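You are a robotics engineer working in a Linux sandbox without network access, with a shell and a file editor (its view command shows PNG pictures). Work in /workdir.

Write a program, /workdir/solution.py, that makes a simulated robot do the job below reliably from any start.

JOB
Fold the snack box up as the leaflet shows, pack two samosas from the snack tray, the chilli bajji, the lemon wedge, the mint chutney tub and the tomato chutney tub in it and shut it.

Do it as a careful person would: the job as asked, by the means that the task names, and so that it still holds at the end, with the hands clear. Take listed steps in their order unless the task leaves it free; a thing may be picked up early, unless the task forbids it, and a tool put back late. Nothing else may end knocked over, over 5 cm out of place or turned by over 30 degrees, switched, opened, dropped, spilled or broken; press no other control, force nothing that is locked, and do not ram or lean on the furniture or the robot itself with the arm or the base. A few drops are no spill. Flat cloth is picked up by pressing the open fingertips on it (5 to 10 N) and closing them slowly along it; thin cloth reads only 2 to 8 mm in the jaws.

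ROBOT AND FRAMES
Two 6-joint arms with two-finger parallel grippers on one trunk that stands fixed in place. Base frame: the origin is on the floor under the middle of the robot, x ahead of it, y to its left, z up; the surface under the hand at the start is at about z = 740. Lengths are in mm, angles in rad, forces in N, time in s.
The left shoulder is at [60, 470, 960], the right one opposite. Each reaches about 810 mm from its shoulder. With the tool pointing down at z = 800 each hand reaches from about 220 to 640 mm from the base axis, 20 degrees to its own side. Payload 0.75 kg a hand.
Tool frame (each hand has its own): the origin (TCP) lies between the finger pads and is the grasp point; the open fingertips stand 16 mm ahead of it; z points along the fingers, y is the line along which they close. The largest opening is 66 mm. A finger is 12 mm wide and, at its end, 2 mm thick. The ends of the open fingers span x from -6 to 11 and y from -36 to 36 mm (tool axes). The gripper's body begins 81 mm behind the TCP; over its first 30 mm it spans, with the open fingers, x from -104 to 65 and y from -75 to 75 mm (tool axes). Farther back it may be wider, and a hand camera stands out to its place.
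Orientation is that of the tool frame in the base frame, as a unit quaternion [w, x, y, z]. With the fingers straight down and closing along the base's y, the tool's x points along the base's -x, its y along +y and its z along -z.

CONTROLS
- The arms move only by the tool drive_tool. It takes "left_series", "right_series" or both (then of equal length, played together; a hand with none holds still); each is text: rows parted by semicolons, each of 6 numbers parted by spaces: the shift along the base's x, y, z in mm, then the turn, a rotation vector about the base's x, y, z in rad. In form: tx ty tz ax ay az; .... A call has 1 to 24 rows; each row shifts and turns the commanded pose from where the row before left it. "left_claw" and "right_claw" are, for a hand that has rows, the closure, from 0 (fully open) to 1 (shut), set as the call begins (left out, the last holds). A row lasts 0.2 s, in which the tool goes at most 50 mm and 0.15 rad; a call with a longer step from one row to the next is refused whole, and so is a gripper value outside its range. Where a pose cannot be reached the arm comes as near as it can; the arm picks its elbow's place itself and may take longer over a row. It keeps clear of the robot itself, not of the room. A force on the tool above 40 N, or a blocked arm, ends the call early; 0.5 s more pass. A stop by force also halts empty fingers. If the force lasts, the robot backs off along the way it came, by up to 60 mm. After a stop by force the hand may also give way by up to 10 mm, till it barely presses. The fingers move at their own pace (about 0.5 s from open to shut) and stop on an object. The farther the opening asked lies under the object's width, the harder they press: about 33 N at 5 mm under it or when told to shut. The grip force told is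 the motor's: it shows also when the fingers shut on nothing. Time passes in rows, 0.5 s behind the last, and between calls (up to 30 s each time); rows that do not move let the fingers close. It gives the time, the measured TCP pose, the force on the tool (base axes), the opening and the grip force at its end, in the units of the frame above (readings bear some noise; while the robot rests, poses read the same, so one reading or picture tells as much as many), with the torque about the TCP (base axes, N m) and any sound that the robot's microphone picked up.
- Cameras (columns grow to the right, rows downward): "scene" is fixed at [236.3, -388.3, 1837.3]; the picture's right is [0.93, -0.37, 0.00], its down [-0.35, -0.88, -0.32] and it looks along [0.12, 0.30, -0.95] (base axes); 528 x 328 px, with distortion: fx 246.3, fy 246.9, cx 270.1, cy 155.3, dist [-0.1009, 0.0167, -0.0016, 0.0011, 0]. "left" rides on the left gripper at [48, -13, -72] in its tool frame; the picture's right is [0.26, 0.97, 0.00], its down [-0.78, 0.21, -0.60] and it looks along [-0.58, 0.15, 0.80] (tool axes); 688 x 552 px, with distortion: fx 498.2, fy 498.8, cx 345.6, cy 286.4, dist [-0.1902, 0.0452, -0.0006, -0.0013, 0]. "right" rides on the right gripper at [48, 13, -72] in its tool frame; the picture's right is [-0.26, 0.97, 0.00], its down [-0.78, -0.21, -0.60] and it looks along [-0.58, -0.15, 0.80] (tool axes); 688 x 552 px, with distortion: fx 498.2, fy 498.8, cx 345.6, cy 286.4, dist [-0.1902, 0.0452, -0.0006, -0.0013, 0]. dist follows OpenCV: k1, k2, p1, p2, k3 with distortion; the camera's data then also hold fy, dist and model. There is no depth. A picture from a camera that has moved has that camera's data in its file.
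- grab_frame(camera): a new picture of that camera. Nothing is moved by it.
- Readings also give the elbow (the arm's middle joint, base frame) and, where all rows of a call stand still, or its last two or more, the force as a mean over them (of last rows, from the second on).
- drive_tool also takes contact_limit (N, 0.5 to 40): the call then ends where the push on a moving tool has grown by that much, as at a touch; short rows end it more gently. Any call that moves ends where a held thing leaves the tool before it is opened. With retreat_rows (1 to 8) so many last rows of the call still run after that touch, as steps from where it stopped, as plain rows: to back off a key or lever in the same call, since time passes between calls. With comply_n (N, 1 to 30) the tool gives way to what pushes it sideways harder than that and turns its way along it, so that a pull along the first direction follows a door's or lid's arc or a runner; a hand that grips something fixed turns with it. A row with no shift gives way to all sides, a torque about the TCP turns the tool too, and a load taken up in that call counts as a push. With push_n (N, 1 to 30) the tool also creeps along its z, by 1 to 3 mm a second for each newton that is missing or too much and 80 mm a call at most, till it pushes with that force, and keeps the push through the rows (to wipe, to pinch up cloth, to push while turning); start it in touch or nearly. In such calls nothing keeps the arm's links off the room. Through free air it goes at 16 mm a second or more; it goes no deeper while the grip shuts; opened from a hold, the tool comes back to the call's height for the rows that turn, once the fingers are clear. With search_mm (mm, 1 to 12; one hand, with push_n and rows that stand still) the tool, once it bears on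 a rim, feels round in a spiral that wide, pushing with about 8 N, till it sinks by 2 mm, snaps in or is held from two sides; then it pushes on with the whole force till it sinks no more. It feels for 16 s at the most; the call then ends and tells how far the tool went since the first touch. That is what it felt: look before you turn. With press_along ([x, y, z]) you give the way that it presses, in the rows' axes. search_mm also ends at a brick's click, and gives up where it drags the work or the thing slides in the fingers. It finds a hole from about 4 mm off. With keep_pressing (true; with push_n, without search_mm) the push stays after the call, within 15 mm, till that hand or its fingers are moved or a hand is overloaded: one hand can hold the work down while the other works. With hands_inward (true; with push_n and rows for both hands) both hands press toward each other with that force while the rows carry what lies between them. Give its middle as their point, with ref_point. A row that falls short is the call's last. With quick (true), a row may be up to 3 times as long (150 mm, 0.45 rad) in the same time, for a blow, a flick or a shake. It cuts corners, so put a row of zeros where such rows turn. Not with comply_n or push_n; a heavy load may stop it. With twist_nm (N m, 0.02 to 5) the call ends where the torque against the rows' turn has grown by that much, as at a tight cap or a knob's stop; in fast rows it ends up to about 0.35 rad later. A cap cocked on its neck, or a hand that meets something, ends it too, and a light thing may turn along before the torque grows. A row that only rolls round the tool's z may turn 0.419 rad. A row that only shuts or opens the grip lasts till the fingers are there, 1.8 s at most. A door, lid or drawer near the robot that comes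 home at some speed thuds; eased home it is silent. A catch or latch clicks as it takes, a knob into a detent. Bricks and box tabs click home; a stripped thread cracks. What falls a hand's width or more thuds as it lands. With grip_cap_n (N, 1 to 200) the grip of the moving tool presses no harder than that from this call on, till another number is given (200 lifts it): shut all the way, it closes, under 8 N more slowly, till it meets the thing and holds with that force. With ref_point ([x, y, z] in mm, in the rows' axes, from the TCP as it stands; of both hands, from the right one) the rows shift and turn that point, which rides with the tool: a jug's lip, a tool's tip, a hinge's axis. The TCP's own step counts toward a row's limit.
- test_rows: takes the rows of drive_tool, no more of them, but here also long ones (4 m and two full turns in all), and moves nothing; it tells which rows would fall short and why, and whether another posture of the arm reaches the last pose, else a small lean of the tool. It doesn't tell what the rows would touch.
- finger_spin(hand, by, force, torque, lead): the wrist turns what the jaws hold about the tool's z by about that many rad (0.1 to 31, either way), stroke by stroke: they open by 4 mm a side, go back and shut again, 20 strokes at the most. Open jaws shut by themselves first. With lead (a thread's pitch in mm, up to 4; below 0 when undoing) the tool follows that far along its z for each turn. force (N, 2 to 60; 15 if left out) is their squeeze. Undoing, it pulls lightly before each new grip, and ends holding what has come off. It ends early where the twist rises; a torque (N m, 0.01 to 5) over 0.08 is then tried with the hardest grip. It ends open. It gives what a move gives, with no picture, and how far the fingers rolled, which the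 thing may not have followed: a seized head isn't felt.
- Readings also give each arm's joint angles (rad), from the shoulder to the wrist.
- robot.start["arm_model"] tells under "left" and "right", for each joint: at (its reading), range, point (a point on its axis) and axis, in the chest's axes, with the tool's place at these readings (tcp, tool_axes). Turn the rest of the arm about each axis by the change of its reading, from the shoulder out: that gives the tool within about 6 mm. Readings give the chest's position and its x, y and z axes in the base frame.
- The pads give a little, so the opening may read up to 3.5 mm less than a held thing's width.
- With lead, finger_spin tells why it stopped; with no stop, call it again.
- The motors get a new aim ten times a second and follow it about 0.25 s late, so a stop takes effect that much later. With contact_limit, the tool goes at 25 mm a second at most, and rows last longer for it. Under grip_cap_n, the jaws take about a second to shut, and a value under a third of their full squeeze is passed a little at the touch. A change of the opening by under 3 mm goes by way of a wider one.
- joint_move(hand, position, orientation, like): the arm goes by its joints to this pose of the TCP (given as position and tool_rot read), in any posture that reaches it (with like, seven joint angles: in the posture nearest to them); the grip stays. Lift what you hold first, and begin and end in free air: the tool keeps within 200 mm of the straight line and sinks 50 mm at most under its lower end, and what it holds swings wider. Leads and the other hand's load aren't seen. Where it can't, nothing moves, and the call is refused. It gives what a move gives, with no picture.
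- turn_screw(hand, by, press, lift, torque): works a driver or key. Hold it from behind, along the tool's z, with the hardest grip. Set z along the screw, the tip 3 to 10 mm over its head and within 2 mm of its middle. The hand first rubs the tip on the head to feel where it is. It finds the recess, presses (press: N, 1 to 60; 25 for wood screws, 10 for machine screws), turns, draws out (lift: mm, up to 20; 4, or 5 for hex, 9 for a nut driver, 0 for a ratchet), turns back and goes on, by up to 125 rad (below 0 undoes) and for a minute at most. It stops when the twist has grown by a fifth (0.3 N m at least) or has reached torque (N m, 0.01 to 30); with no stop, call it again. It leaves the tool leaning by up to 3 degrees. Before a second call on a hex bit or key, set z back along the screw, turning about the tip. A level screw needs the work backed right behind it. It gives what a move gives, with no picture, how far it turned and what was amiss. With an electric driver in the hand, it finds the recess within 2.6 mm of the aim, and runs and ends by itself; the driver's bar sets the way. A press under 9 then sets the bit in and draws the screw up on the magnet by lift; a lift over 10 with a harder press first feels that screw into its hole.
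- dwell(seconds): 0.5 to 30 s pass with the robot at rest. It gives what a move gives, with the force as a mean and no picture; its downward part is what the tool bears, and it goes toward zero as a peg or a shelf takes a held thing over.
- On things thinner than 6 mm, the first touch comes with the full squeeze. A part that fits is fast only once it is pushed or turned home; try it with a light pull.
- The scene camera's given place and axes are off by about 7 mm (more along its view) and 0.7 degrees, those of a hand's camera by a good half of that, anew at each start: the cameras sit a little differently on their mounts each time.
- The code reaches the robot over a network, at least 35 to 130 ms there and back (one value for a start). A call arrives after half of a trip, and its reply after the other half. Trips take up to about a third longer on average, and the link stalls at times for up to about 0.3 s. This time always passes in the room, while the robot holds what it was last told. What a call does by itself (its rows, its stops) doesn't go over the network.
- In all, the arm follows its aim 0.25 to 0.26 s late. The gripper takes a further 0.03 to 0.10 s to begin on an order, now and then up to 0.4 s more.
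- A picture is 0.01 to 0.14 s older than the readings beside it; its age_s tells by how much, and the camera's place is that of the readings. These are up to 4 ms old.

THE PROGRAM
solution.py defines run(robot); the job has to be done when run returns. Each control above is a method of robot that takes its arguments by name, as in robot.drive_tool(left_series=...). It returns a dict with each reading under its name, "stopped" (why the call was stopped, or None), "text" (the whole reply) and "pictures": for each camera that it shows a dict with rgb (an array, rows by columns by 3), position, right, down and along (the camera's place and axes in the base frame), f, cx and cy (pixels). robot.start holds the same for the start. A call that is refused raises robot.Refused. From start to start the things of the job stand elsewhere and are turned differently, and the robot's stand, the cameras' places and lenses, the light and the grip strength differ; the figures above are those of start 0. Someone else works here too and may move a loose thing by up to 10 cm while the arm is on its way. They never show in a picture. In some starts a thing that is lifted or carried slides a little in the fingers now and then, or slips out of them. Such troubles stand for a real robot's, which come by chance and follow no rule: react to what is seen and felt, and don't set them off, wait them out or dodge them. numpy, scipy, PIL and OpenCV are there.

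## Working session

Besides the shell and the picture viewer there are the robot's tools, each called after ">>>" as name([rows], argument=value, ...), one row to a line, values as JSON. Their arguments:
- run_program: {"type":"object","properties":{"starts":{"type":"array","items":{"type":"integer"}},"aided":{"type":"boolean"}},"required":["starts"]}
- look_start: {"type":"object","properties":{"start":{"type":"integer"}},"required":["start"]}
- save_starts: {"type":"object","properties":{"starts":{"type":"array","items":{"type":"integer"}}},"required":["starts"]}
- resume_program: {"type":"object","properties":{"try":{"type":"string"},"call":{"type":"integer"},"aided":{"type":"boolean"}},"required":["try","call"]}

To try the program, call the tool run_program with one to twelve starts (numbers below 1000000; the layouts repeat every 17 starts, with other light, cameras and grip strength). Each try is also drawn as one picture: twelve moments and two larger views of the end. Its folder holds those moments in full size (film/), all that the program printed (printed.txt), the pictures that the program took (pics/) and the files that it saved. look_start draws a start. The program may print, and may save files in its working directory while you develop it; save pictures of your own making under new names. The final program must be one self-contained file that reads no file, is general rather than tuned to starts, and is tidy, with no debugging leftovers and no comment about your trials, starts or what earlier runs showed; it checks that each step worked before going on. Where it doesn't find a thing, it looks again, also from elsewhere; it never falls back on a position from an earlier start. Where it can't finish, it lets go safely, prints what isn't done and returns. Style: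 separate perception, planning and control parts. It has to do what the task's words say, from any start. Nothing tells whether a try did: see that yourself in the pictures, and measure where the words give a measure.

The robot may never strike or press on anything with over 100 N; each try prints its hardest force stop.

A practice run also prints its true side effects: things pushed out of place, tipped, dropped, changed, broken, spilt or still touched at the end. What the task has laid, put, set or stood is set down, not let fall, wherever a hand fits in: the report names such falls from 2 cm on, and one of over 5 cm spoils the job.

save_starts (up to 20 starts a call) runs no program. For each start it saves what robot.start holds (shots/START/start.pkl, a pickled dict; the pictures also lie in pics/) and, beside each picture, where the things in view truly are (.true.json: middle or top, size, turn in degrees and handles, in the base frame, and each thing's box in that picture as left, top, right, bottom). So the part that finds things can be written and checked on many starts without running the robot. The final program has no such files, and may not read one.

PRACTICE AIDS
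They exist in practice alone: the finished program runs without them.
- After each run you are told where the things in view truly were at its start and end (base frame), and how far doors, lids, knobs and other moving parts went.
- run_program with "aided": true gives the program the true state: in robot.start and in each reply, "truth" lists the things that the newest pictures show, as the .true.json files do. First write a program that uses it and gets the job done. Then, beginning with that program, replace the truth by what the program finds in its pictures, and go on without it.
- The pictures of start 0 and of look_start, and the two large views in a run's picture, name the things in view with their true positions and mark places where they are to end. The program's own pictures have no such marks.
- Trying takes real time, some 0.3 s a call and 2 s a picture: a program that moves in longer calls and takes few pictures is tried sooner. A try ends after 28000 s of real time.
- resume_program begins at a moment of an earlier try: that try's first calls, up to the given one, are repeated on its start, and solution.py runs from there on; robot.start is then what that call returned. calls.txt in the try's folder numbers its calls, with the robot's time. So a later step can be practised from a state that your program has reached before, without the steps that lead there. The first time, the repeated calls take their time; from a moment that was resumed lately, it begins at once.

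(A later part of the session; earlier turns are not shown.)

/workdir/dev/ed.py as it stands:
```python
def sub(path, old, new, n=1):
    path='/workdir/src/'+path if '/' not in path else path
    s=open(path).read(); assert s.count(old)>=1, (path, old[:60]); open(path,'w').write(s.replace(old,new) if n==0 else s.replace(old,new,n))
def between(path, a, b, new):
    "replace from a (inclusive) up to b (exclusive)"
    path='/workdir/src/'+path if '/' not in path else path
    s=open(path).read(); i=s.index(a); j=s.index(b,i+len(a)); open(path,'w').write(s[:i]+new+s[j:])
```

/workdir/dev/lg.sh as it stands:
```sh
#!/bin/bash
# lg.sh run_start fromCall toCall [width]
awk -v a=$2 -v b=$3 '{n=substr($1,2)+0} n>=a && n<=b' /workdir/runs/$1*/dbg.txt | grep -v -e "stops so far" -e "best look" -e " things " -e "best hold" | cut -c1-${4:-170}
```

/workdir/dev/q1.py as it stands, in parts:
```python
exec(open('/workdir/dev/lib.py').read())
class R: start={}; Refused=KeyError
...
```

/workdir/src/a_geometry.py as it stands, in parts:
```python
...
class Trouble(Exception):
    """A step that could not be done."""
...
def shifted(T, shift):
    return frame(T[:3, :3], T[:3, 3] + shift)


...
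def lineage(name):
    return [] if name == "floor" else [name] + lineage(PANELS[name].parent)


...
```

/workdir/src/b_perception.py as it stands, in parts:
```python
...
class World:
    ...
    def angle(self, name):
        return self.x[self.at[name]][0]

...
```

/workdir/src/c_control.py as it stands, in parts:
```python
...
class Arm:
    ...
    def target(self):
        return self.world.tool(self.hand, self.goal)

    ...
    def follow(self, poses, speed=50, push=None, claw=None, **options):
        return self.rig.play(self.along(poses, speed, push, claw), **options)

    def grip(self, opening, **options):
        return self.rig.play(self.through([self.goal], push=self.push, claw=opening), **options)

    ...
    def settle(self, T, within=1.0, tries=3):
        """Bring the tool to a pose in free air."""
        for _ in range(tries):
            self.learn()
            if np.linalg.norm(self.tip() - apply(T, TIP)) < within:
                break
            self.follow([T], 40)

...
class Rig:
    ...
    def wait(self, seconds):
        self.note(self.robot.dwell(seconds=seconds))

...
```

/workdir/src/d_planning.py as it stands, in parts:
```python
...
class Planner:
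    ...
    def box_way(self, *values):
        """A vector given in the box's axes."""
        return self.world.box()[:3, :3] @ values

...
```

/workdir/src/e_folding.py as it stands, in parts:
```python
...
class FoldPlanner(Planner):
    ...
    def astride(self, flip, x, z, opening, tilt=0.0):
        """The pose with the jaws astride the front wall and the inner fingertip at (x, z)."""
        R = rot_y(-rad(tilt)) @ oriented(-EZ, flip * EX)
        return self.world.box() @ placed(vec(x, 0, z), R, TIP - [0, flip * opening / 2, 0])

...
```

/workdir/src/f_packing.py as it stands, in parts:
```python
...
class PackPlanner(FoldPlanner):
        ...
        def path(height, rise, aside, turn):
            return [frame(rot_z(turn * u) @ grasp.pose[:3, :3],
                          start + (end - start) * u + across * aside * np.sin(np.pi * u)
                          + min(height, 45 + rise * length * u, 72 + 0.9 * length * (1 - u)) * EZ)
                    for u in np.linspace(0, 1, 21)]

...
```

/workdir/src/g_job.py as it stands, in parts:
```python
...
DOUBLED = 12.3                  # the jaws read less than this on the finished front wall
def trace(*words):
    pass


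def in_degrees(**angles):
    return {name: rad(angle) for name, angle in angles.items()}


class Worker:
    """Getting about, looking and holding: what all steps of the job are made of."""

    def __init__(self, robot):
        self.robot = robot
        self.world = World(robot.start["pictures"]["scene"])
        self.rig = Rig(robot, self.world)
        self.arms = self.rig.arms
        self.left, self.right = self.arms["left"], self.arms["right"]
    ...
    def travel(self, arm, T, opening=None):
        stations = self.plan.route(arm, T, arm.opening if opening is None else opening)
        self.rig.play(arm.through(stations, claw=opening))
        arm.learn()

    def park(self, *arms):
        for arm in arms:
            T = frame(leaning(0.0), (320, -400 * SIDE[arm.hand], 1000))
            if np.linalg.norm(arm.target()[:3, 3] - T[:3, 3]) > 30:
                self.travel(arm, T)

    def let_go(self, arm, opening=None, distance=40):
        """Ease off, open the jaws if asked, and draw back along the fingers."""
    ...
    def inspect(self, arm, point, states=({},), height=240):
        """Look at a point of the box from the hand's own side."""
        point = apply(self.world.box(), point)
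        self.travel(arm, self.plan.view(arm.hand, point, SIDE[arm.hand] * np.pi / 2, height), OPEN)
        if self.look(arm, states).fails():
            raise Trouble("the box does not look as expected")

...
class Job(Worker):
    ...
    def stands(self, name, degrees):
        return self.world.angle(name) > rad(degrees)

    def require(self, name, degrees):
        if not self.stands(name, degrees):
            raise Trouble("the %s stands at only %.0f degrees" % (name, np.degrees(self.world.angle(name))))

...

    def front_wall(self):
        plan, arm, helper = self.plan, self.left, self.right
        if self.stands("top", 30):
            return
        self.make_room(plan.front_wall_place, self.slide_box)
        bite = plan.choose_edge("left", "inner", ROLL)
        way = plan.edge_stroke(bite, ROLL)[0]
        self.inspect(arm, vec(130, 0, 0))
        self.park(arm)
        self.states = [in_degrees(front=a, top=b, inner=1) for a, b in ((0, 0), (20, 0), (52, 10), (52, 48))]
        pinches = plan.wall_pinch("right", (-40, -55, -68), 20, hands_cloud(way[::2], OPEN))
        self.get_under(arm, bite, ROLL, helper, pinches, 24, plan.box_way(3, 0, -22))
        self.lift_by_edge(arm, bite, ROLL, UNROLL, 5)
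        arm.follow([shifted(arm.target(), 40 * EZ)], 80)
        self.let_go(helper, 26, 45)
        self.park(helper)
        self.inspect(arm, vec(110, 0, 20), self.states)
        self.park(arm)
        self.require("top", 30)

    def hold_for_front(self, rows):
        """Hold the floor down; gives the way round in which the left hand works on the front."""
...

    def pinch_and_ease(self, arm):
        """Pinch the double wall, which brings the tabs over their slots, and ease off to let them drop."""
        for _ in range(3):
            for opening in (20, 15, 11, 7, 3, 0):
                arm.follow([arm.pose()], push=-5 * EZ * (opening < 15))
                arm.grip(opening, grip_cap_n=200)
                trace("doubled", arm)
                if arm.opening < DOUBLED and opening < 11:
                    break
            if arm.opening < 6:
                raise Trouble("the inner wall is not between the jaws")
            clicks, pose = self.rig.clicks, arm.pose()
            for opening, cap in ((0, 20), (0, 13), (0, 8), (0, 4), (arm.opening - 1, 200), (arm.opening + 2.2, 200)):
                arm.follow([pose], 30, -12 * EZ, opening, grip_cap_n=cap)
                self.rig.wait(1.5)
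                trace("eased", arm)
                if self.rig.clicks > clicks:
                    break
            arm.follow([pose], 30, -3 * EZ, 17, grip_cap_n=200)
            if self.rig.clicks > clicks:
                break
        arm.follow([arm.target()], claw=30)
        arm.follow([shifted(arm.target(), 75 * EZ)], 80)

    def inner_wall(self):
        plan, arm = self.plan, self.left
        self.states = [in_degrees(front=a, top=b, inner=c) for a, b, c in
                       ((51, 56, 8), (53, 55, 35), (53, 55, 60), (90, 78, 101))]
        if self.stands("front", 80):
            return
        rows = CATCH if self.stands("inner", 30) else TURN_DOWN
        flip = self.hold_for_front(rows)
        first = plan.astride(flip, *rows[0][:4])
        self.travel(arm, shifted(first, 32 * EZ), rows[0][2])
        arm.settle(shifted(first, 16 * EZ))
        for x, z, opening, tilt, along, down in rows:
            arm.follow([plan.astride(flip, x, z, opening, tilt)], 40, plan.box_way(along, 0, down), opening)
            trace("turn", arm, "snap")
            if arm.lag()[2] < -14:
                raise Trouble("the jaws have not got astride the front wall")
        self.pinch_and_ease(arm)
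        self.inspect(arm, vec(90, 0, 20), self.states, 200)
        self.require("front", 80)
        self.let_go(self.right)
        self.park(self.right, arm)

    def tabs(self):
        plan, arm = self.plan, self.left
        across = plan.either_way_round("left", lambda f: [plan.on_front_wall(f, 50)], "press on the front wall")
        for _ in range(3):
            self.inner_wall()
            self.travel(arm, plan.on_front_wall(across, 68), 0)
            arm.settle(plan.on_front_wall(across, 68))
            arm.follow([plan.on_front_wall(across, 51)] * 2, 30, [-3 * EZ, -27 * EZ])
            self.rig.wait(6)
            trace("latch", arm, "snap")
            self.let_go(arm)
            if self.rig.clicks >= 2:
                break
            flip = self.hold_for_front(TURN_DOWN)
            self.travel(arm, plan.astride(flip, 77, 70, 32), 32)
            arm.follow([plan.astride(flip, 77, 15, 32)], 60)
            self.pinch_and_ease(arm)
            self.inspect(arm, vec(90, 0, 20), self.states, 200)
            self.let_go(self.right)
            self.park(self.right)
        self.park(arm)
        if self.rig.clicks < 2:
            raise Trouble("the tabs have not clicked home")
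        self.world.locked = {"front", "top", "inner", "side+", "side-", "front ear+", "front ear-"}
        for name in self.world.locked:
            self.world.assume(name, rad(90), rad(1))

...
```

```bash
cd /workdir; for s in 0 1 2 4 5 6 7 10 11 12 13; do echo "--- $s"; awk '/STEP 6/{f=1} /STEP 8/{f=0} f' runs/060_start$s/dbg.txt | grep -v -e "stops so" -e best -e "hold r" | cut -c1-130 | awk '{ if ($2=="turn") {t=t" "$4$5$6$7; } else if ($2=="doubled"||$2=="eased") { for(i=1;i<=NF;i++) if($i=="w") d=d" "substr($2,1,1)$(i+1) } else { if(t!=""){t=""}; if(d!=""){print "   ",d; d=""}; print } }' | head -40; done 2>&1 | head -230
```

```text
--- 0
[206] ==== STEP 6 turn the inner wall down wall 788 cpu 15
[211] look l 86/88 at 382 11 89 err 2.5 3.6 0.5 top=57 inner=8 | 
     d22.8 d20.6 d18.9 d17.2 d9.9 e9.9 e9.9 e9.9 e9.9 e9.9 e12.6 d19.4
[249]    ! heard: click, click
     d14.8 d11.3 d10.1 e10.0 e10.2 e10.4 e10.7 e10.5 e12.8 d19.8 d15.0 d11.5 d10.2 e10.1 e10.2 e10.4 e10.5 e10.3 e12.2
[291] look l 74/97 at 384 6 89 err -1.4 1.4 -0.2 f=89 top=78 inner=101 side+=85 | Rside=89 top=82 Lside=89 f=90 inner=97
[296] ==== STEP 7 press the inner wall's tabs home wall 984 cpu 17
[300] latch l [89.  1. 51.] lag [ 0.1 -1.4 -0.1] ex [ -0.  -0. -27.] w 0.3 sq 26
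--- 1
[161] ==== STEP 6 turn the inner wall down wall 662 cpu 12
[166] look l 70/76 at 393 52 89 err -0.5 1.6 -0.9 inner=3 | 
     d22.5 d21.7 d21.6 d21.0 d20.5 d20.5 e20.0 e20.0 e20.4 e20.5 e20.5 e23.8 d18.1 d17.7 d15.8 d14.5 d13.8 d12.9 e9.8 e9.8
[220]    ! heard: click, click
     e10.2
[225] look l 80/95 at 395 47 89 err -4.2 0.0 -1.4 f=89 top=78 inner=101 side+=84 fear-=93 wing-=2 | top=79 Rside=89 Lside=89 f=90 
[230] ==== STEP 7 press the inner wall's tabs home wall 884 cpu 14
[234] latch l [90.  1. 50.] lag [-1.5 -0.6  0.6] ex [ -1.  -0. -27.] w 0.2 sq 18
--- 2
[161] ==== STEP 6 turn the inner wall down wall 678 cpu 12
[166] look l 86/98 at 387 22 87 err 0.3 1.3 -0.4 top=57 inner=8 | 
     d22.9 d20.5 d15.6 d9.7 e9.9 e9.9 e9.9 e9.9 e9.9 e11.7 d19.9 d15.3
[204]    ! stopped in row 1 (left hand): the held thing left the tool; the commanded pose is now the measured one
     d11.5 d9.5 e9.4 e9.5
[215]    ! heard: click, click
     e10.2
[220] look l 84/102 at 389 17 87 err -2.6 -0.6 -0.0 f=89 top=78 inner=101 side+=85 | top=79 Rside=89 Lside=89 f=90 inner=100
[225] ==== STEP 7 press the inner wall's tabs home wall 901 cpu 14
[228] latch l [89. -0. 51.] lag [-0.1  0.3  0.3] ex [  0.   1. -26.] w 0.0 sq 25
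--- 4
[161] ==== STEP 6 turn the inner wall down wall 634 cpu 12
[166] look l 76/80 at 388 15 89 err 0.4 0.5 -0.5 top=57 inner=7 | 
     d23.4 d21.7 d18.7 d14.0 d10.2 e10.3 e10.5 e10.6
[195]    ! heard: click, click
     e11.1
[201] look l 69/92 at 390 12 88 err -2.8 -0.9 -1.2 f=89 top=78 inner=101 side+=85 wing-=2 | top=80 Rside=90 Lside=90 f=90 inner=99
[206] ==== STEP 7 press the inner wall's tabs home wall 798 cpu 14
[212] latch l [91.  1. 50.] lag [-2.2 -0.7  0.5] ex [  0.   0. -26.] w 0.2 sq 24
--- 5
[217] ==== STEP 6 turn the inner wall down wall 793 cpu 16
[222] look l 77/91 at 397 16 87 err -0.3 0.8 -0.8 top=50 inner=2 | 
     d23.4 d21.8 d16.0 d9.9 e9.7 e9.7
[247]    ! heard: click, click
     e9.8
[253] look l 50/77 at 400 15 86 err 0.2 -2.3 -1.6 f=54 top=55 inner=60 side+=82 | Rside=90 top=80 Lside=90 f=90 inner=99
[253] TROUBLE the front stands at only 54 degrees
[264] look l 181/189 at 396 13 87 err -2.8 1.8 -0.8 f=89 top=78 inner=101 side+=86 side-=87 | Lfear=90
[267] look r 132/134 at 397 15 87 err -1.0 0.9 -0.8 top=57 inner=13 lid=-2 fear+=93 | 
[268] ==== STEP 7 press the inner wall's tabs home wall 927 cpu 20
[274] latch l [90.  1. 50.] lag [-1.2 -0.6  0.7] ex [  1.   1. -26.] w 0.2 sq 22
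--- 6
[193] ==== STEP 6 turn the inner wall down wall 768 cpu 14
[198] look l 85/92 at 387 24 89 err -0.1 0.7 -0.1 top=56 | 
     d22.0 d20.5 d20.2 d20.1 d19.9 d19.5 e19.3 e19.3 e19.8 e20.0 e20.0 e22.7 d20.8 d18.6 d15.7 d9.8 e9.1 e9.8 e9.8
[249]    ! heard: click, click
     e10.2
[254] look l 63/83 at 390 23 89 err -0.4 -1.3 0.2 f=70 top=67 inner=17 side+=83 | Rside=89 top=79 Lside=89 f=90 inner=100
[254] TROUBLE the front stands at only 70 degrees
[265] look l 174/185 at 388 21 89 err -2.2 0.6 0.6 f=90 top=78 inner=101 side+=85 side-=86 | Rfear=90 Lfear=90
[268] look r 129/132 at 389 23 89 err -0.4 -0.1 0.7 top=58 inner=9 | 
[269] ==== STEP 7 press the inner wall's tabs home wall 951 cpu 18
[272] latch l [89.  2. 51.] lag [-0.4 -1.9  0.4] ex [  1.   0. -26.] w 0.0 sq 16
--- 7
[188] ==== STEP 6 turn the inner wall down wall 768 cpu 20
[192] look l 82/95 at 377 -43 90 err -1.5 -1.3 0.2 f=55 top=58 inner=8 | 
     d23.6 d22.2 d20.7 d19.9 d17.2 d15.7 e14.6 e14.5 e14.6 e15.3 e14.8 e18.0 d19.7 d15.0 d12.3
[234]    ! heard: click, click
     d11.2 e11.1 e11.1 e11.3 e11.7 e11.7 e13.6 d19.6 d15.0 d12.4 d11.0 e10.8 e10.6 e11.1 e11.5 e11.5 e13.0
[273] look l 89/107 at 379 -46 90 err -5.2 -3.1 -0.2 f=89 top=78 inner=101 side+=85 | Rside=89 top=81 Lside=89 f=90 inner=98
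[277] ==== STEP 7 press the inner wall's tabs home wall 974 cpu 22
[281] latch l [90.  0. 52.] lag [-1.4 -0.3 -0.5] ex [  0.   0. -27.] w 0.0 sq 20
--- 10
[144] ==== STEP 6 turn the inner wall down wall 621 cpu 10
[149] look l 62/71 at 379 36 92 err 4.5 1.7 0.1 top=58 inner=9 | 
     d23.4 d21.6 d19.5 d18.4 d15.1 d13.3 e10.1
[175]    ! heard: click, click
     e10.4
[180] look l 72/90 at 381 31 91 err -0.8 -0.4 0.2 f=90 top=78 inner=101 side+=84 fear+=90 | top=79 Rside=90 Lside=90 f=90 inner=10
[185] ==== STEP 7 press the inner wall's tabs home wall 777 cpu 13
[188] latch l [89.  2. 51.] lag [ 0.2 -2.  -0.2] ex [  1.   1. -26.] w 0.1 sq 23
--- 11
[159] ==== STEP 6 turn the inner wall down wall 633 cpu 12
[164] look l 92/106 at 397 14 90 err -0.9 2.0 0.2  | 
     d22.8 d21.0 d20.1 d18.6 d17.5 d13.7 e13.6 e13.6 e13.7 e14.5 e13.7 e16.6 d20.1 d15.4 d10.8 d10.0
[209]    ! heard: click, click
     e9.4
[214] look l 86/106 at 398 10 90 err -4.3 1.1 -0.2 f=88 top=78 inner=101 side+=85 | Rside=89 top=79 Lside=89 f=90 inner=100
[219] ==== STEP 7 press the inner wall's tabs home wall 824 cpu 14
[225] latch l [91.  1. 51.] lag [-1.9 -0.9  0.1] ex [  1.   2. -25.] w 0.0 sq 21
--- 12
[228] ==== STEP 6 turn the inner wall down wall 930 cpu 21
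[233] look l 82/95 at 388 -15 91 err 0.4 -0.9 0.5 inner=31 | 
     d46.8 d45.0 d44.7 d44.8 d43.9 d43.7 e44.2 e44.5 e45.3 e45.7 e45.3 e46.1 d35.4 d35.3 d35.4 d35.4 d34.6 d34.6 e33.5 e33.8 e34.1 e32.8 e36.5 e37.8
[291]    ! stopped in row 4 (left hand): the held thing left the tool; the commanded pose is now the measured one
     d20.1 d15.0 d10.6 d7.6 e4.5 e4.6 e4.9 e5.8 e8.7 e11.0
[319] look l 83/95 at 388 -15 91 err 0.7 0.1 0.5 f=47 top=55 inner=8 | inner=35 top=25 Rside=86 Lside=81 f=53
[319] TROUBLE the front stands at only 47 degrees
[330] look l 181/182 at 389 -13 90 err 2.5 -0.6 0.3 f=57 top=50 inner=4 | 
[333] look r 143/156 at 390 -14 91 err 1.7 -1.5 0.5 f=48 top=54 inner=7 | 
[339] look l 84/95 at 390 -14 91 err 1.6 -1.4 0.5  | 
     d23.4 d16.8
[357]    ! stopped in row 1 (left hand): the held thing left the tool; the commanded pose is now the measured one
     d11.8 d10.2 e9.9 e9.9 e9.9 e9.9 e9.9 e12.9 d20.1 d14.8 d10.6 d10.7 e10.3 e10.3 e10.3 e10.8 e10.8 e12.7 d20.0 d15.3 d10.6 d10.9 e10.8 e10.9 e10.7 e11.1 e11.1 e12.6
[421] look l 80/92 at 391 -19 90 err -1.7 -3.2 -0.4 f=89 top=78 inner=101 wing-=2 | top=71 Rside=88 Lside=88 f=90 inner=108
[426] ==== STEP 7 press the inner wall's tabs home wall 1317 cpu 25
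[430]    ! heard: click, click
[431] latch l [89.  0. 52.] lag [-0.4 -0.1 -0.8] ex [  1.   1. -26.] w 0.0 sq 26
--- 13
[172] ==== STEP 6 turn the inner wall down wall 629 cpu 13
[177] look l 88/97 at 392 19 84 err 0.4 2.8 -0.1 top=57 inner=6 | 
     d21.4 d20.8 d20.6 d20.6 d20.3 d20.3 e20.2 e20.6 e20.6 e21.0 e20.9 e21.5 d19.2 d17.5 d17.0 d16.8 d16.8 d16.8 e16.7 e16.7 e17.5 e17.7 e17.6 e19.9
[238]    ! stopped in row 4 (left hand): the held thing left the tool; the commanded pose is now the measured one
     d20.7 d17.9 d11.7 d12.1 e11.6 e11.7 e12.2 e12.3 e12.4 e16.7
[266] look l 79/93 at 393 19 84 err 0.7 3.1 0.5 f=56 top=76 inner=101 lid=2 | inner=39 f=52
[266] TROUBLE the front stands at only 56 degrees
[277] look l 178/186 at 394 19 84 err -0.2 1.9 0.3 top=51 inner=56 | 
[280] look r 110/114 at 395 19 84 err -0.7 1.2 0.4 top=53 inner=35 | 
[285] look l 90/97 at 395 19 84 err -0.6 1.5 0.4 top=56 inner=38 | 
     d21.2 d18.7 d17.3 d16.2 d15.3 d14.1 e13.5 e13.4 e13.7 e14.3 e14.3 e17.0
[320]    ! stopped in row 3 (left hand): the held thing left the tool; the commanded pose is now the measured one
[323]    ! stopped in row 1 (left hand): the held thing left the tool; the commanded pose is now the measured one
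[325] TROUBLE an arm was held up (stopped in row 1 (left hand): the held thing left the tool; the commanded pose is now the measur
[326]    ! stopped in row 1 (left hand): the held thing left the tool; the commanded pose is now the measured one
[338] look l 175/185 at 396 17 83 err -0.6 2.2 -0.2 inner=58 side-=82 | inner=59 top=55 Rfear=87 Lfear=86 Lside=85
[341] look r 117/122 at 396 17 83 err -0.2 1.9 -0.2 inner=56 fear-=89 | 
[346] look l 85/94 at 396 17 83 err -0.1 2.0 -0.2  | 
[356]    ! stopped in row 1 (left hand): the held thing left the tool; the commanded pose is now the measured one
     d19.9 d16.6 d13.5 d10.5 e10.4 e10.3 e10.5
[373]    ! heard: click, click
     e10.9
[378] look l 71/104 at 399 11 82 err -3.0 0.2 -0.6 f=89 top=78 inner=101 wing-=3 | top=79 Lside=89 Rside=89 f=90 inner=100
[382] ==== STEP 7 press the inner wall's tabs home wall 1143 cpu 20
[388] latch l [89.  2. 51.] lag [-0.4 -1.7  0. ] ex [  1.   1. -26.] w 0.0 sq 18
```

```bash
cd /workdir; dev/lg.sh 060_start13 178 266 120 | grep -v "eased"; dev/lg.sh 060_start6 199 254 120 | grep -v eased;  dev/lg.sh 060_start4 167 200 120 | grep -v eased
```

```text
[181] turn l [162.  -0.  77.] lag [ 0.2  0.3 -1.6] ex [-1. -1. -2.] w 54.0 sq 0
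[182] turn l [115.  -2.  73.] lag [-0.9  1.6 -0.3] ex [-0.  1. -0.] w 53.9 sq 0
[183] turn l [91. -1. 60.] lag [-3.7  1.4  0. ] ex [-1.  1. -3.] w 53.8 sq 0
[184] turn l [87. -1. 50.] lag [-4.1  1.4 -0.4] ex [ 0.  1. -6.] w 52.3 sq 0
[185] turn l [87. -2. 39.] lag [-5.3  1.7 -0.7] ex [  1.   0. -13.] w 50.1 sq 0
[186] turn l [91.  0. 22.] lag [-6.6 -0.5  4.6] ex [ 1. -0. -7.] w 44.5 sq 2
[187] turn l [90.  0. 20.] lag [-3.9 -0.1  1.1] ex [ 2. -0. -8.] w 36.1 sq 1
[188] turn l [87. -0. 20.] lag [ 1.3  0.2 -2.2] ex [ 2. -1. -9.] w 28.5 sq 1
[190] doubled l [85. -2. 27.] lag [ 2.1  1.3 -7.1] ex [-1. -2. -7.] w 21.4 sq 7
[192] doubled l [85. -1. 28.] lag [ 0.2 -0.2 -1. ] ex [-0. -1. -1.] w 20.8 sq 22
[194] doubled l [86. -1. 27.] lag [-0.3  0.2  1.1] ex [ 0.  1. -4.] w 20.6 sq 22
[196] doubled l [86. -1. 27.] lag [-0. -0.  0.] ex [ 0.  0. -5.] w 20.6 sq 22
[198] doubled l [86. -2. 27.] lag [-0.1  0.1 -0. ] ex [-0.  0. -5.] w 20.3 sq 22
[200] doubled l [86. -2. 27.] lag [-0. -0.  0.] ex [-0. -0. -5.] w 20.3 sq 22
[215] doubled l [86. -4. 32.] lag [-0.6  2.3 -5.1] ex [-2. -2. -5.] w 19.2 sq 7
[217] doubled l [86. -5. 34.] lag [-0.3  0.7 -2.4] ex [-1. -1. -2.] w 17.5 sq 14
[219] doubled l [87. -5. 34.] lag [-0.3  0.1  0.2] ex [ 0.  1. -4.] w 17.0 sq 24
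[221] doubled l [87. -5. 34.] lag [ 0.1 -0.1 -0.1] ex [-0. -0. -5.] w 16.8 sq 24
[223] doubled l [87. -5. 34.] lag [-0. -0.  0.] ex [-0. -0. -5.] w 16.8 sq 24
[225] doubled l [87. -5. 34.] lag [-0.1 -0.  -0. ] ex [ 0.  0. -5.] w 16.8 sq 24
[238]    ! stopped in row 4 (left hand): the held thing left the tool; the commanded pose is now the measured one
[243] doubled l [ 86. -10.  42.] lag [ 0.9  3.3 -6.1] ex [-1. -1. -5.] w 20.7 sq 2
[245] doubled l [ 86. -10.  45.] lag [ 0.2  0.5 -2.6] ex [-0. -1. -2.] w 17.9 sq 6
[247] doubled l [ 88. -10.  45.] lag [-2.8  0.4 -0.1] ex [-1. -1. -5.] w 11.7 sq 9
[249] doubled l [ 89. -10.  45.] lag [-0.2 -0.1 -0.1] ex [ 0.  0. -5.] w 12.1 sq 10
[266] look l 79/93 at 393 19 84 err 0.7 3.1 0.5 f=56 top=76 inner=101 lid=2 | inner=39 f=52
[266] TROUBLE the front stands at only 56 degrees
[201] turn l [161.   1.  75.] lag [ 0.5 -0.6  0.1] ex [1. 1. 1.] w 53.7 sq 0
[202] turn l [113.   1.  73.] lag [ 1.4 -0.7  0.5] ex [-0.  0. -0.] w 53.5 sq 0
[203] turn l [88.  1. 59.] lag [-1.5 -0.9  0.6] ex [ 1.  1. -1.] w 53.3 sq 0
[204] turn l [84.  1. 50.] lag [-0.9 -0.7  0.4] ex [ 0. -1. -6.] w 52.2 sq 0
[205] turn l [87.  1. 36.] lag [-5.4 -0.9  2.3] ex [  1.  -0. -10.] w 50.3 sq 1
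[206] turn l [89.  1. 24.] lag [-5.3 -1.1  3.3] ex [ 1. -1. -8.] w 44.5 sq 1
[207] turn l [87.  1. 18.] lag [-1.4 -1.3  2.8] ex [ 3.  0. -5.] w 36.1 sq 1
[208] turn l [86.  1. 19.] lag [ 3.2 -1.3 -1.2] ex [ 5.  1. -6.] w 29.2 sq 1
[210] doubled l [83. -1. 26.] lag [ 2.9  2.1 -7.5] ex [-0. -1. -6.] w 22.0 sq 8
[212] doubled l [83. -1. 26.] lag [-0.4  0.1 -0.2] ex [ 0. -0.  0.] w 20.5 sq 21
[214] doubled l [83. -1. 26.] lag [ 0.  -0.1  0.2] ex [ 1.  1. -4.] w 20.2 sq 20
[216] doubled l [83. -1. 26.] lag [-0.2 -0.2 -0.1] ex [ 0.  0. -4.] w 20.1 sq 20
[218] doubled l [84. -1. 26.] lag [-0.3  0.  -0.1] ex [ 2.  2. -3.] w 19.9 sq 18
[220] doubled l [84. -1. 26.] lag [-0.2  0.2 -0.2] ex [ 1.  1. -4.] w 19.5 sq 18
[235] doubled l [84.  7. 17.] lag [ 1.  -1.9  2.1] ex [1. 0. 2.] w 20.8 sq 4
[237] doubled l [84.  7. 18.] lag [-0.3  0.1 -0.1] ex [-0.  0. -0.] w 18.6 sq 13
[239] doubled l [85.  7. 18.] lag [-1.2 -0.2 -0. ] ex [-0. -0. -5.] w 15.7 sq 20
[241] doubled l [88.  7. 18.] lag [-3.1  0.5 -0.3] ex [-1. -0. -5.] w 9.8 sq 11
[249]    ! heard: click, click
[254] look l 63/83 at 390 23 89 err -0.4 -1.3 0.2 f=70 top=67 inner=17 side+=83 | Rside=89 top=79 Lside=89 f=90 inner=10
[254] TROUBLE the front stands at only 70 degrees
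[171] turn l [161.  -0.  75.] lag [1.  0.3 0.1] ex [-0. -0. -0.] w 53.8 sq 0
[172] turn l [114.   1.  73.] lag [ 0.5 -1.2  0.2] ex [-1. -0. -1.] w 53.9 sq 0
[173] turn l [89.  1. 58.] lag [-1.8 -1.3  1.6] ex [-0. -0. -2.] w 53.8 sq 0
[174] turn l [86.  1. 49.] lag [-2.5 -1.2  0.7] ex [ 0. -0. -6.] w 51.5 sq 0
[175] turn l [86.  1. 40.] lag [-4.3 -1.1 -1.8] ex [ -0.  -1. -15.] w 49.8 sq 0
[176] turn l [88.  1. 25.] lag [-3.6 -1.2  2.2] ex [  1.  -2. -10.] w 44.5 sq 2
[177] turn l [88.  2. 19.] lag [-2.4 -1.6  2.3] ex [ 3.  0. -6.] w 36.8 sq 1
[178] turn l [86.  2. 18.] lag [ 3.1 -1.8 -0.4] ex [ 4.  0. -6.] w 28.1 sq 2
[180] doubled l [83.  2. 20.] lag [ 2.7 -0.  -2.2] ex [-0. -1. -3.] w 23.4 sq 18
[182] doubled l [84.  1. 21.] lag [-0.5  0.4 -0.5] ex [-0. -0. -0.] w 21.7 sq 26
[184] doubled l [85.  2. 20.] lag [-1.8 -0.2  0.3] ex [-1. -1. -4.] w 18.7 sq 23
[186] doubled l [88.  1. 21.] lag [-2.3  0.4 -0.3] ex [-1. -0. -5.] w 14.0 sq 24
[188] doubled l [90.  1. 21.] lag [-1.9 -0.1 -0.2] ex [-1. -1. -6.] w 10.2 sq 23
[195]    ! heard: click, click
```

```bash
cd /workdir; n=$(grep "STEP 5" runs/060_start12/dbg.txt | sed 's/\[\([0-9]*\)\].*/\1/'); dev/lg.sh 060_start12 $n 233 175; for s in 0 1 2 4 5 6 7 10 11 13; do awk '/STEP 5/{f=1} /STEP 6/{f=0} f' runs/060_start$s/dbg.txt | grep -e under -e lifted -e "hold r" | grep -v best | cut -c1-90; awk '/STEP 5/{f=1} /STEP 6/{f=0} f' runs/060_start$s/dbg.txt | grep " look l" | tail -1 | cut -c1-170; done
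```

```text
[197] ==== STEP 5 fold the front wall up and over wall 822 cpu 17
[197] best make room for the work room 9 cost 0.00
[197] best get under the blank's end room 15 cost 0.00
[199] look l 122/139 at 388 -15 91 err 1.2 -1.4 -0.3  | 
[200] best take hold of the box room 23 cost 0.25
[202] look l 36/40 at 388 -15 91 err 0.8 -1.5 -0.2  | 
[206] pinch r [-67. 100.  22.] lag [-0.3  0.2 -0.4] ex [-0.  1. -1.] w 1.8 sq 33
[208] under l [159.   1.  23.] lag [ 0.5 -1.2 -0.3] ex [1. 0. 1.] w 65.3 sq 0
[209] hold r [-69.  96.  22.] lag [ 1.4  0.1 -0.6] ex [  2.   1. -21.] w 1.8 sq 33
[211] lifted l [33. -1. 39.] lag [-6.1  0.5  0.1] ex [  1.  -2. -11.] w 65.3 sq 0
[220] look l 114/135 at 388 -14 90 err 2.1 -1.2 0.3 f=53 top=10 side+=84 | inner=14 top=56 f=49 Rside=87
[221] TROUBLE the top stands at only 10 degrees
[224] look l 181/183 at 388 -14 91 err 1.4 -0.9 0.5 top=59 inner=8 | 
[227] look r 156/163 at 389 -15 91 err 0.3 -1.3 0.4 top=32 inner=33 | 
[228] ==== STEP 6 turn the inner wall down wall 930 cpu 21
[228] best reach the front wall room 29 cost 0.00
[231] hold r [-60.   1.   6.] lag [ 0.  -1.1 -1.7] ex [  1.  -1. -23.] w 0.0 sq 26
[233] look l 82/95 at 388 -15 91 err 0.4 -0.9 0.5 inner=31 | 
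[193] under l [161.   1.  22.] lag [-0.7 -1.2  1.2] ex [ 2.  2. -0.] w 66.0 sq 0
[194] hold r [-69.  97.  22.] lag [ 1.2 -1.1 -0.2] ex [  1.   1. -20.] w 1.5 sq 33
[196] lifted l [34. -1. 41.] lag [-6.6  0.8 -2.2] ex [  1.  -2. -13.] w 65.5 sq 0
[205] look l 119/122 at 382 11 89 err 2.1 3.8 0.6 f=53 top=52 side+=82 fear+=93 | inner=13 top=56 f=49
[148] under l [159.   0.  23.] lag [ 0.4 -0.1  0.1] ex [ 1.  1. -0.] w 65.8 sq 0
[149] hold r [-42.  96.  19.] lag [2.5 0.1 2.1] ex [  1.   1. -19.] w 1.7 sq 23
[151] lifted l [32. -1. 43.] lag [-5.   1.1 -3.9] ex [  2.  -2. -13.] w 64.8 sq 0
[160] look l 102/103 at 393 53 90 err 0.1 1.6 -0.9 f=52 top=62 inner=7 side+=82 side-=80 | inner=16 top=54 f=48 Rside=85 Lside=83
[148] under l [161.   1.  22.] lag [-0.8 -1.4  1.2] ex [1. 1. 1.] w 65.9 sq 0
[149] hold r [-68.  97.  21.] lag [ 0.3 -1.4  0.6] ex [  1.   1. -20.] w 1.6 sq 33
[151] lifted l [34.  0. 41.] lag [-6.7 -0.1 -2. ] ex [  1.  -2. -12.] w 65.8 sq 0
[160] look l 121/137 at 387 22 87 err 1.0 0.9 -0.5 f=52 top=49 side+=83 | inner=18 top=55 f=48 Rside=86
[148] under l [160.   1.  23.] lag [-0.3 -0.8  0.3] ex [ 0. -0.  0.] w 66.0 sq 0
[149] hold r [-42.  96.  21.] lag [2.7 0.2 0.7] ex [  3.   0. -22.] w 2.0 sq 30
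[151] lifted l [34. -1. 40.] lag [-6.3  1.4 -1.2] ex [  3.  -1. -11.] w 65.6 sq 0
[160] look l 108/110 at 388 15 89 err 0.4 0.1 -0.6 f=53 top=49 side+=81 | inner=12 top=56 f=50 Rside=84
[204] under l [161.  -0.  22.] lag [-0.8  0.   0.6] ex [-0.  0. -1.] w 66.0 sq 0
[205] hold r [-68.  97.  21.] lag [ 0.4 -0.6  0.3] ex [  1.   1. -19.] w 2.1 sq 29
[207] lifted l [35. -1. 37.] lag [-8.1  1.   2. ] ex [ 2. -1. -9.] w 65.1 sq 0
[216] look l 113/116 at 397 15 87 err -0.3 -0.0 -0.8 f=52 top=48 side+=79 | inner=16 top=56 f=49 Rside=83
[180] under l [160.   1.  23.] lag [ 0.2 -1.   0.1] ex [ 0.  0. -0.] w 65.7 sq 0
[181] hold r [-69.  96.  21.] lag [ 1.9 -0.1 -0. ] ex [  2.   1. -21.] w 2.0 sq 22
[183] lifted l [33.  0. 41.] lag [-6.  -0.2 -2.5] ex [  2.  -2. -12.] w 65.1 sq 0
[192] look l 119/137 at 387 25 89 err 0.3 0.3 -0.2 f=56 top=53 inner=6 side+=81 | inner=14 top=56 f=49 Rside=85
[175] under l [161.  -0.  22.] lag [-0.8  0.3  0.4] ex [-1. -1. -1.] w 65.9 sq 0
[176] hold r [-56.  96.  21.] lag [ 1.1 -0.   0.1] ex [  2.   1. -20.] w 2.0 sq 26
[178] lifted l [35. -1. 37.] lag [-7.8  1.   2.2] ex [ 2. -1. -9.] w 65.7 sq 0
[187] look l 115/134 at 377 -43 90 err -1.6 -2.5 -0.0 f=57 top=55 side+=83 | inner=17 top=56 f=49 Rside=86
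[131] under l [160.   1.  23.] lag [ 0.3 -0.7  0. ] ex [-1. -1. -2.] w 66.0 sq 0
[132] hold r [-70.  97.  21.] lag [ 2.8 -1.5  0.2] ex [  3.   1. -20.] w 2.0 sq 30
[134] lifted l [31. -0. 41.] lag [-4.1  0.3 -2.4] ex [  2.  -2. -13.] w 65.5 sq 0
[143] look l 99/105 at 378 36 92 err 4.4 1.1 0.1 f=53 top=50 inner=2 side+=81 | inner=17 top=55 f=49 Lside=82 Rside=84
[146] under l [159.  -0.  22.] lag [0.5 0.4 0.6] ex [2. 2. 2.] w 66.0 sq 0
[147] hold r [-68.  96.  20.] lag [0.5 0.1 1.1] ex [  2.   1. -19.] w 1.7 sq 27
[149] lifted l [34. -2. 39.] lag [-7.   1.8 -0.6] ex [  2.  -1. -11.] w 65.7 sq 0
[158] look l 121/128 at 397 14 90 err -0.6 2.1 0.2 f=52 top=48 side+=83 | inner=16 top=57 f=49 Rside=86
[159] under l [161.   1.  23.] lag [-0.9 -0.7 -0.3] ex [-0.  0. -1.] w 65.9 sq 0
[160] hold r [-68.  97.  20.] lag [ 0.7 -0.8  1.9] ex [  1.   1. -19.] w 1.8 sq 24
[162] lifted l [34. -2. 40.] lag [-6.6  1.7 -0.8] ex [ -1.  -4. -12.] w 65.6 sq 0
[171] look l 108/120 at 392 19 84 err 0.3 2.6 -0.1 f=53 top=51 inner=2 side+=83 | inner=17 top=56 f=49 Rside=85
```

```bash
cd /workdir; python - <<'E'
import sys; sys.path.insert(0,'dev')
from ed import *
sub('src/g_job.py','''        if self.stands("top", 30):
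            return
''','''        if self.rolled() > rad(90):
            return
''')
sub('src/g_job.py','''[in_degrees(front=a, top=b, inner=1) for a, b in ((0, 0), (20, 0), (52, 10), (52, 48))]''','''front_states((0, 0, 0), (20, 1, 1), (50, 10, 3), (50, 56, 14))''')
sub('src/g_job.py','''        self.require("top", 30)
''','''        if self.rolled() < rad(90):
            raise Trouble("the front wall has not gone over")
''')
sub('src/g_job.py','''    def front_wall(self):''','''    def rolled(self):
        """How far the inner wall has come round from lying flat."""
        return sum(self.world.angle(name) for name in lineage("inner"))

    def front_wall(self):''')
sub('src/g_job.py','''class Worker:''','''def front_states(*rows):
    return [in_degrees(front=front, top=top, inner=inner) for front, top, inner in rows]


class Worker:''')
between('src/g_job.py','    def pinch_and_ease(self, arm):','    def tabs(self):','''    def pinch_and_ease(self, arm):
        """Pinch the double wall, which brings the tabs over their slots, and ease off to let them drop."""
        height = arm.target()[2, 3]

        def here():
            return shifted(arm.pose(), (height - arm.pose()[2, 3]) * EZ)

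        for _ in range(4):
            for opening in (20, 15, 11, 7, 3, 0):
                arm.follow([here()], push=-5 * EZ * (opening < 15))
                arm.grip(opening, grip_cap_n=200)
                trace("doubled", arm)
                if arm.opening < DOUBLED and opening < 11:
                    break
            if arm.opening < 6:
                raise Trouble("the inner wall is not between the jaws")
            pose, width = here(), arm.opening
            for opening, cap in ((0, 20), (0, 13), (0, 8), (0, 4), (width - 1, 200), (width + 2.2, 200)):
                if self.latched() or width > DOUBLED + 2:
                    break
                arm.follow([pose], 30, -12 * EZ, opening, grip_cap_n=cap)
                self.rig.wait(1.5)
                trace("eased", arm)
            arm.follow([pose], 30, -3 * EZ, width + 6, grip_cap_n=200)
            if self.latched():
                self.states = front_states((90, 79, 100))
                break
        arm.follow([arm.target()], claw=max(30, arm.opening))
        arm.follow([shifted(arm.target(), 75 * EZ)], 80)

    def latched(self):
        return self.rig.clicks >= 2

    def inner_wall(self):
        plan, arm = self.plan, self.left
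        stances = front_states((50, 56, 14), (53, 55, 35), (53, 55, 60), (90, 79, 100))
        self.states = stances
        if self.stands("front", 80):
            return
        self.rig.clicks = 0
        rows = CATCH if self.rolled() > rad(136) else TURN_DOWN
        flip = self.hold_for_front(rows)
        first = plan.astride(flip, *rows[0][:4])
        self.travel(arm, shifted(first, 32 * EZ), rows[0][2])
        arm.settle(shifted(first, 16 * EZ))
        for x, z, opening, tilt, along, down in rows:
            arm.follow([plan.astride(flip, x, z, opening, tilt)], 40, plan.box_way(along, 0, down), opening)
            trace("turn", arm, "snap")
            if arm.lag()[2] < -14:
                raise Trouble("the jaws have not got astride the front wall")
        self.pinch_and_ease(arm)
        likely, self.states = self.states, stances
        self.inspect(arm, vec(90, 0, 20), likely, 200)
        self.require("front", 80)
        self.let_go(self.right)
        self.park(self.right, arm)

''')
sub('src/g_job.py','''            if self.rig.clicks >= 2:
                break
            flip''','''            if self.latched():
                break
            flip''')
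sub('src/g_job.py','if self.rig.clicks < 2:','if not self.latched():')
E
python - <<'E'
import sys; sys.path.insert(0,'/workdir/dev')
from ed import *
# keep it simple: the helper tells what it leaves
sub('g_job.py','''            if self.latched():
                self.states = front_states((90, 79, 100))
                break
        arm.follow([arm.target()], claw=max(30, arm.opening))
        arm.follow([shifted(arm.target(), 75 * EZ)], 80)
''','''            if self.latched():
                break
        arm.follow([arm.target()], claw=max(30, arm.opening))
        arm.follow([shifted(arm.target(), 75 * EZ)], 80)
        self.inspect(arm, vec(90, 0, 20), self.states[-1:] if self.latched() else self.states, 200)
        self.require("front", 80)
        self.let_go(self.right)
        self.park(self.right, arm)
''')
sub('g_job.py','''        likely, self.states = self.states, stances
        self.inspect(arm, vec(90, 0, 20), likely, 200)
        self.require("front", 80)
        self.let_go(self.right)
        self.park(self.right, arm)
''','')
sub('g_job.py','''        stances = front_states((50, 56, 14), (53, 55, 35), (53, 55, 60), (90, 79, 100))
        self.states = stances
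''','''        self.states = front_states((50, 56, 14), (53, 55, 35), (53, 55, 60), (90, 79, 100))
''')
sub('g_job.py','''            self.pinch_and_ease(arm)
            self.inspect(arm, vec(90, 0, 20), self.states, 200)
            self.let_go(self.right)
            self.park(self.right)
''','''            self.pinch_and_ease(arm)
''')
E
cd /workdir; grep -n "def tabs" -A 26 src/g_job.py; dev/lg.sh 060_start12 26 197 150 | grep -v best
```

```text
613:    def tabs(self):
614-        plan, arm = self.plan, self.left
615-        across = plan.either_way_round("left", lambda f: [plan.on_front_wall(f, 50)], "press on the front wall")
616-        for _ in range(3):
617-            self.inner_wall()
618-            self.travel(arm, plan.on_front_wall(across, 68), 0)
619-            arm.settle(plan.on_front_wall(across, 68))
620-            arm.follow([plan.on_front_wall(across, 51)] * 2, 30, [-3 * EZ, -27 * EZ])
621-            self.rig.wait(6)
622-            trace("latch", arm, "snap")
623-            self.let_go(arm)
624-            if self.latched():
625-                break
626-            flip = self.hold_for_front(TURN_DOWN)
627-            self.travel(arm, plan.astride(flip, 77, 70, 32), 32)
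628-            arm.follow([plan.astride(flip, 77, 15, 32)], 60)
629-            self.pinch_and_ease(arm)
630-        self.park(arm)
631-        if not self.latched():
632-            raise Trouble("the tabs have not clicked home")
633-        self.world.locked = {"front", "top", "inner", "side+", "side-", "front ear+", "front ear-"}
634-        for name in self.world.locked:
635-            self.world.assume(name, rad(90), rad(1))
636-
637-    # ---- the back and the lid --------------------------------------------------------
638-
639-    def back_wall(self):
[38] tray [548.9 273.8] 168.0 [650. -65.]
[39] ==== STEP 2 fold the near side up wall 92 cpu 5
[39] bring [430. -10.] 90.0
[41] hold l [49.  0.  5.] lag [ 0.5 -0.4 -0.8] ex [ 1.  0. -6.] w 0.0 sq 26
[43] hold r [-250.   -0.    6.] lag [ 0.2  0.  -1.8] ex [  1.  -1. -11.] w 0.0 sq 23
[44] dragged l [ 86. -38.   5.] lag [-2.8  2.9 -1.5] ex [ 0. -2. -8.] w 0.0 sq 26
[46] dragged r [-217.  -43.    6.] lag [ 0.3  3.2 -2.1] ex [ 2. -2. -9.] w 0.0 sq 23
[51] look l 184/190 at 429 -14 90 err 0.3 -1.4 0.0  | 
[54] look r 143/148 at 430 -14 90 err 0.9 -2.7 0.1  | 
[57] hold l [  63. -114.    5.] lag [-0.7 -0.2 -1.4] ex [ -1.  -1. -25.] w 0.0 sq 26
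[59] look r 52/52 at 430 -14 90 err 0.9 -2.6 0.1  | 
[62] prised r [ 35.  72. 126.] lag [-1.4 -1.3  1.7] ex [-4. -6.  1.] w 66.1 sq 0
[66] edge r [-45. 120.  26.] lag [-0.2  0.5 -0.4] ex [-0.  0.  1.] w 66.1 sq 0
[71] forked r [-46.  89.  84.] lag [ 0.7  0.3 -0.5] ex [-0.  0. -1.] w 12.2 sq 0
[75] bent r [-46. 149.  11.] lag [ 0.8  5.8 -1.7] ex [ 1.  2. -4.] w 13.3 sq 6
[77] look l 60/65 at 386 -15 90 err 0.6 -1.6 -0.1 side+=69 side-=15 | Rside=69
[79] hold l [ 61. -31.   4.] lag [-1.2  0.9 -0.4] ex [  0.   1. -20.] w 0.0 sq 26
[81] pushed r [-46.  40.  26.] lag [ 0.9 -5.6 -3.7] ex [  5.  -6. -12.] w 65.9 sq 0
[89] look r 47/51 at 386 -15 91 err 0.9 -0.9 -0.4 side+=15 fear+=-3 bear+=-3 | Rbear=-12 Rside=87 Lside=16 Rfear=-12
[90] ==== STEP 3 fold both sides up wall 327 cpu 9
[93] hold l [66.  1.  6.] lag [-1.2 -0.9 -1.9] ex [ -2.  -1. -20.] w 0.0 sq 26
[95] look r 18/33 at 386 -15 91 err 0.9 -0.9 -0.4  | 
[95] TROUBLE the box does not look as expected
[106] look l 139/182 at 387 -16 91 err 0.1 -0.6 -0.3  | 
[109] look r 101/113 at 387 -16 91 err 0.1 -0.6 -0.3  | Lwing=1
[113] hold l [65. -0.  6.] lag [-0.1  0.2 -1.8] ex [  1.   0. -19.] w 0.0 sq 23
[115] look r 18/31 at 387 -16 91 err 1.1 -0.8 -0.3  | 
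[120] pushed r [-46.  36.  27.] lag [ 0.9 -2.3 -4.3] ex [ 2. -4. -8.] w 65.9 sq 0
[130] look r 43/46 at 387 -15 91 err 1.5 -0.2 -0.3  | 
[131] TROUBLE the side+ stands at only 15 degrees
[134] look l 159/187 at 388 -16 91 err 1.1 -1.1 -0.4 side+=83 | 
[137] look r 140/165 at 388 -16 91 err 0.6 -0.8 -0.3 fear+=-8 bear+=-8 | 
[140] hold l [31.  0.  4.] lag [-0.7 -0.5  0. ] ex [ -1.  -1. -21.] w 0.1 sq 26
[142] look r 64/64 at 389 -15 91 err 1.4 -1.3 -0.2  | 
[147] pushed r [-45. -41.  31.] lag [ 0.4  7.4 -8.3] ex [ 3.  2. -9.] w 65.9 sq 0
[156] look r 102/104 at 388 -16 91 err 0.9 -1.0 -0.4 fear+=-12 side-=80 | Lside=82
[157] ==== STEP 4 turn the front ears in wall 633 cpu 16
[159] hold r [-65.   1.   5.] lag [-0.1 -0.7 -1.6] ex [  1.  -0. -16.] w 0.0 sq 26
[161] look l 158/166 at 389 -16 91 err 0.8 -1.3 -0.5 bear+=-11 | 
[165] pinch l [127. 106.  30.] lag [-1.3  0.5  0.7] ex [-0.  0.  1.] w 1.7 sq 33
[167] pinch l [61. 82. 33.] lag [ 3.8  1.5 -0.2] ex [2. 1. 1.] w 1.9 sq 33
[178] hold r [-40.   1.   4.] lag [ 0.1 -1.3 -0.2] ex [ -1.   0. -16.] w 0.0 sq 26
[180] look l 174/181 at 387 -14 90 err 0.3 -1.3 0.3 side+=81 fear+=91 | Rside=83 Rfear=88
[183] pinch l [ 126. -101.   30.] lag [-0.  -1.2  0.5] ex [-0. -1.  0.] w 1.9 sq 33
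[185] pinch l [ 59. -80.  33.] lag [ 5.5 -5.9  0.6] ex [ 2. -0.  2.] w 2.3 sq 32
[196] look l 161/178 at 388 -15 91 err 1.1 -1.5 -0.3 fear-=91 | Lfear=87
[197] ==== STEP 5 fold the front wall up and over wall 822 cpu 17
```

```bash
cd /workdir; ls runs/060_start12/*.jpg | head -40 | xargs -n1 basename | tr '\n' ' '; cp -r runs/060_start12 /tmp/x12 2>/dev/null; cat dev/sh.py
```

```text
006.jpg 007.jpg 009.jpg 010.jpg 012.jpg 013.jpg 015.jpg 016.jpg 018.jpg 019.jpg 022.jpg 025.jpg 028.jpg 031.jpg 034.jpg 036.jpg 038.jpg 051.jpg 054.jpg 059.jpg 077.jpg 089.jpg 095.jpg 106.jpg 109.jpg 115.jpg 130.jpg 134.jpg 137.jpg 142.jpg 156.jpg 161.jpg 180.jpg 196.jpg 199.jpg 202.jpg 220.jpg 224.jpg 227.jpg 233.jpg import sys,glob,cv2,numpy as np,os
# sh.py [run] cols scale names...
a=sys.argv[1:]
d=sorted(glob.glob('/workdir/runs/*'))[-1]
if not a[0].isdigit(): d=glob.glob('/workdir/runs/'+a.pop(0)[1:]+'*')[0]
cols=int(a[0]); sc=float(a[1]); ims=[]
for n in a[2:]:
    for f in sorted(glob.glob(d+'/'+n+('' if '.' in n else '.jpg'))):
        i=cv2.resize(cv2.imread(f),None,fx=sc,fy=sc,interpolation=cv2.INTER_AREA if sc<1 else cv2.INTER_CUBIC); cv2.putText(i,os.path.basename(f)[:-4],(4,16),0,.55,(0,255,255),1,cv2.LINE_AA); ims.append(i)
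H=max(i.shape[0] for i in ims);W=max(i.shape[1] for i in ims); S=np.zeros((H*-(-len(ims)//cols),W*cols,3),np.uint8)
for k,i in enumerate(ims): S[k//cols*H:k//cols*H+i.shape[0],k%cols*W:k%cols*W+i.shape[1]]=i
cv2.imwrite('/workdir/v/a.png',S); print(S.shape)
```

```bash
cd /workdir; python dev/sh.py r060_start12 3 0.62 089 095 106 130 220 233
```

```text
(684, 1281, 3)
```

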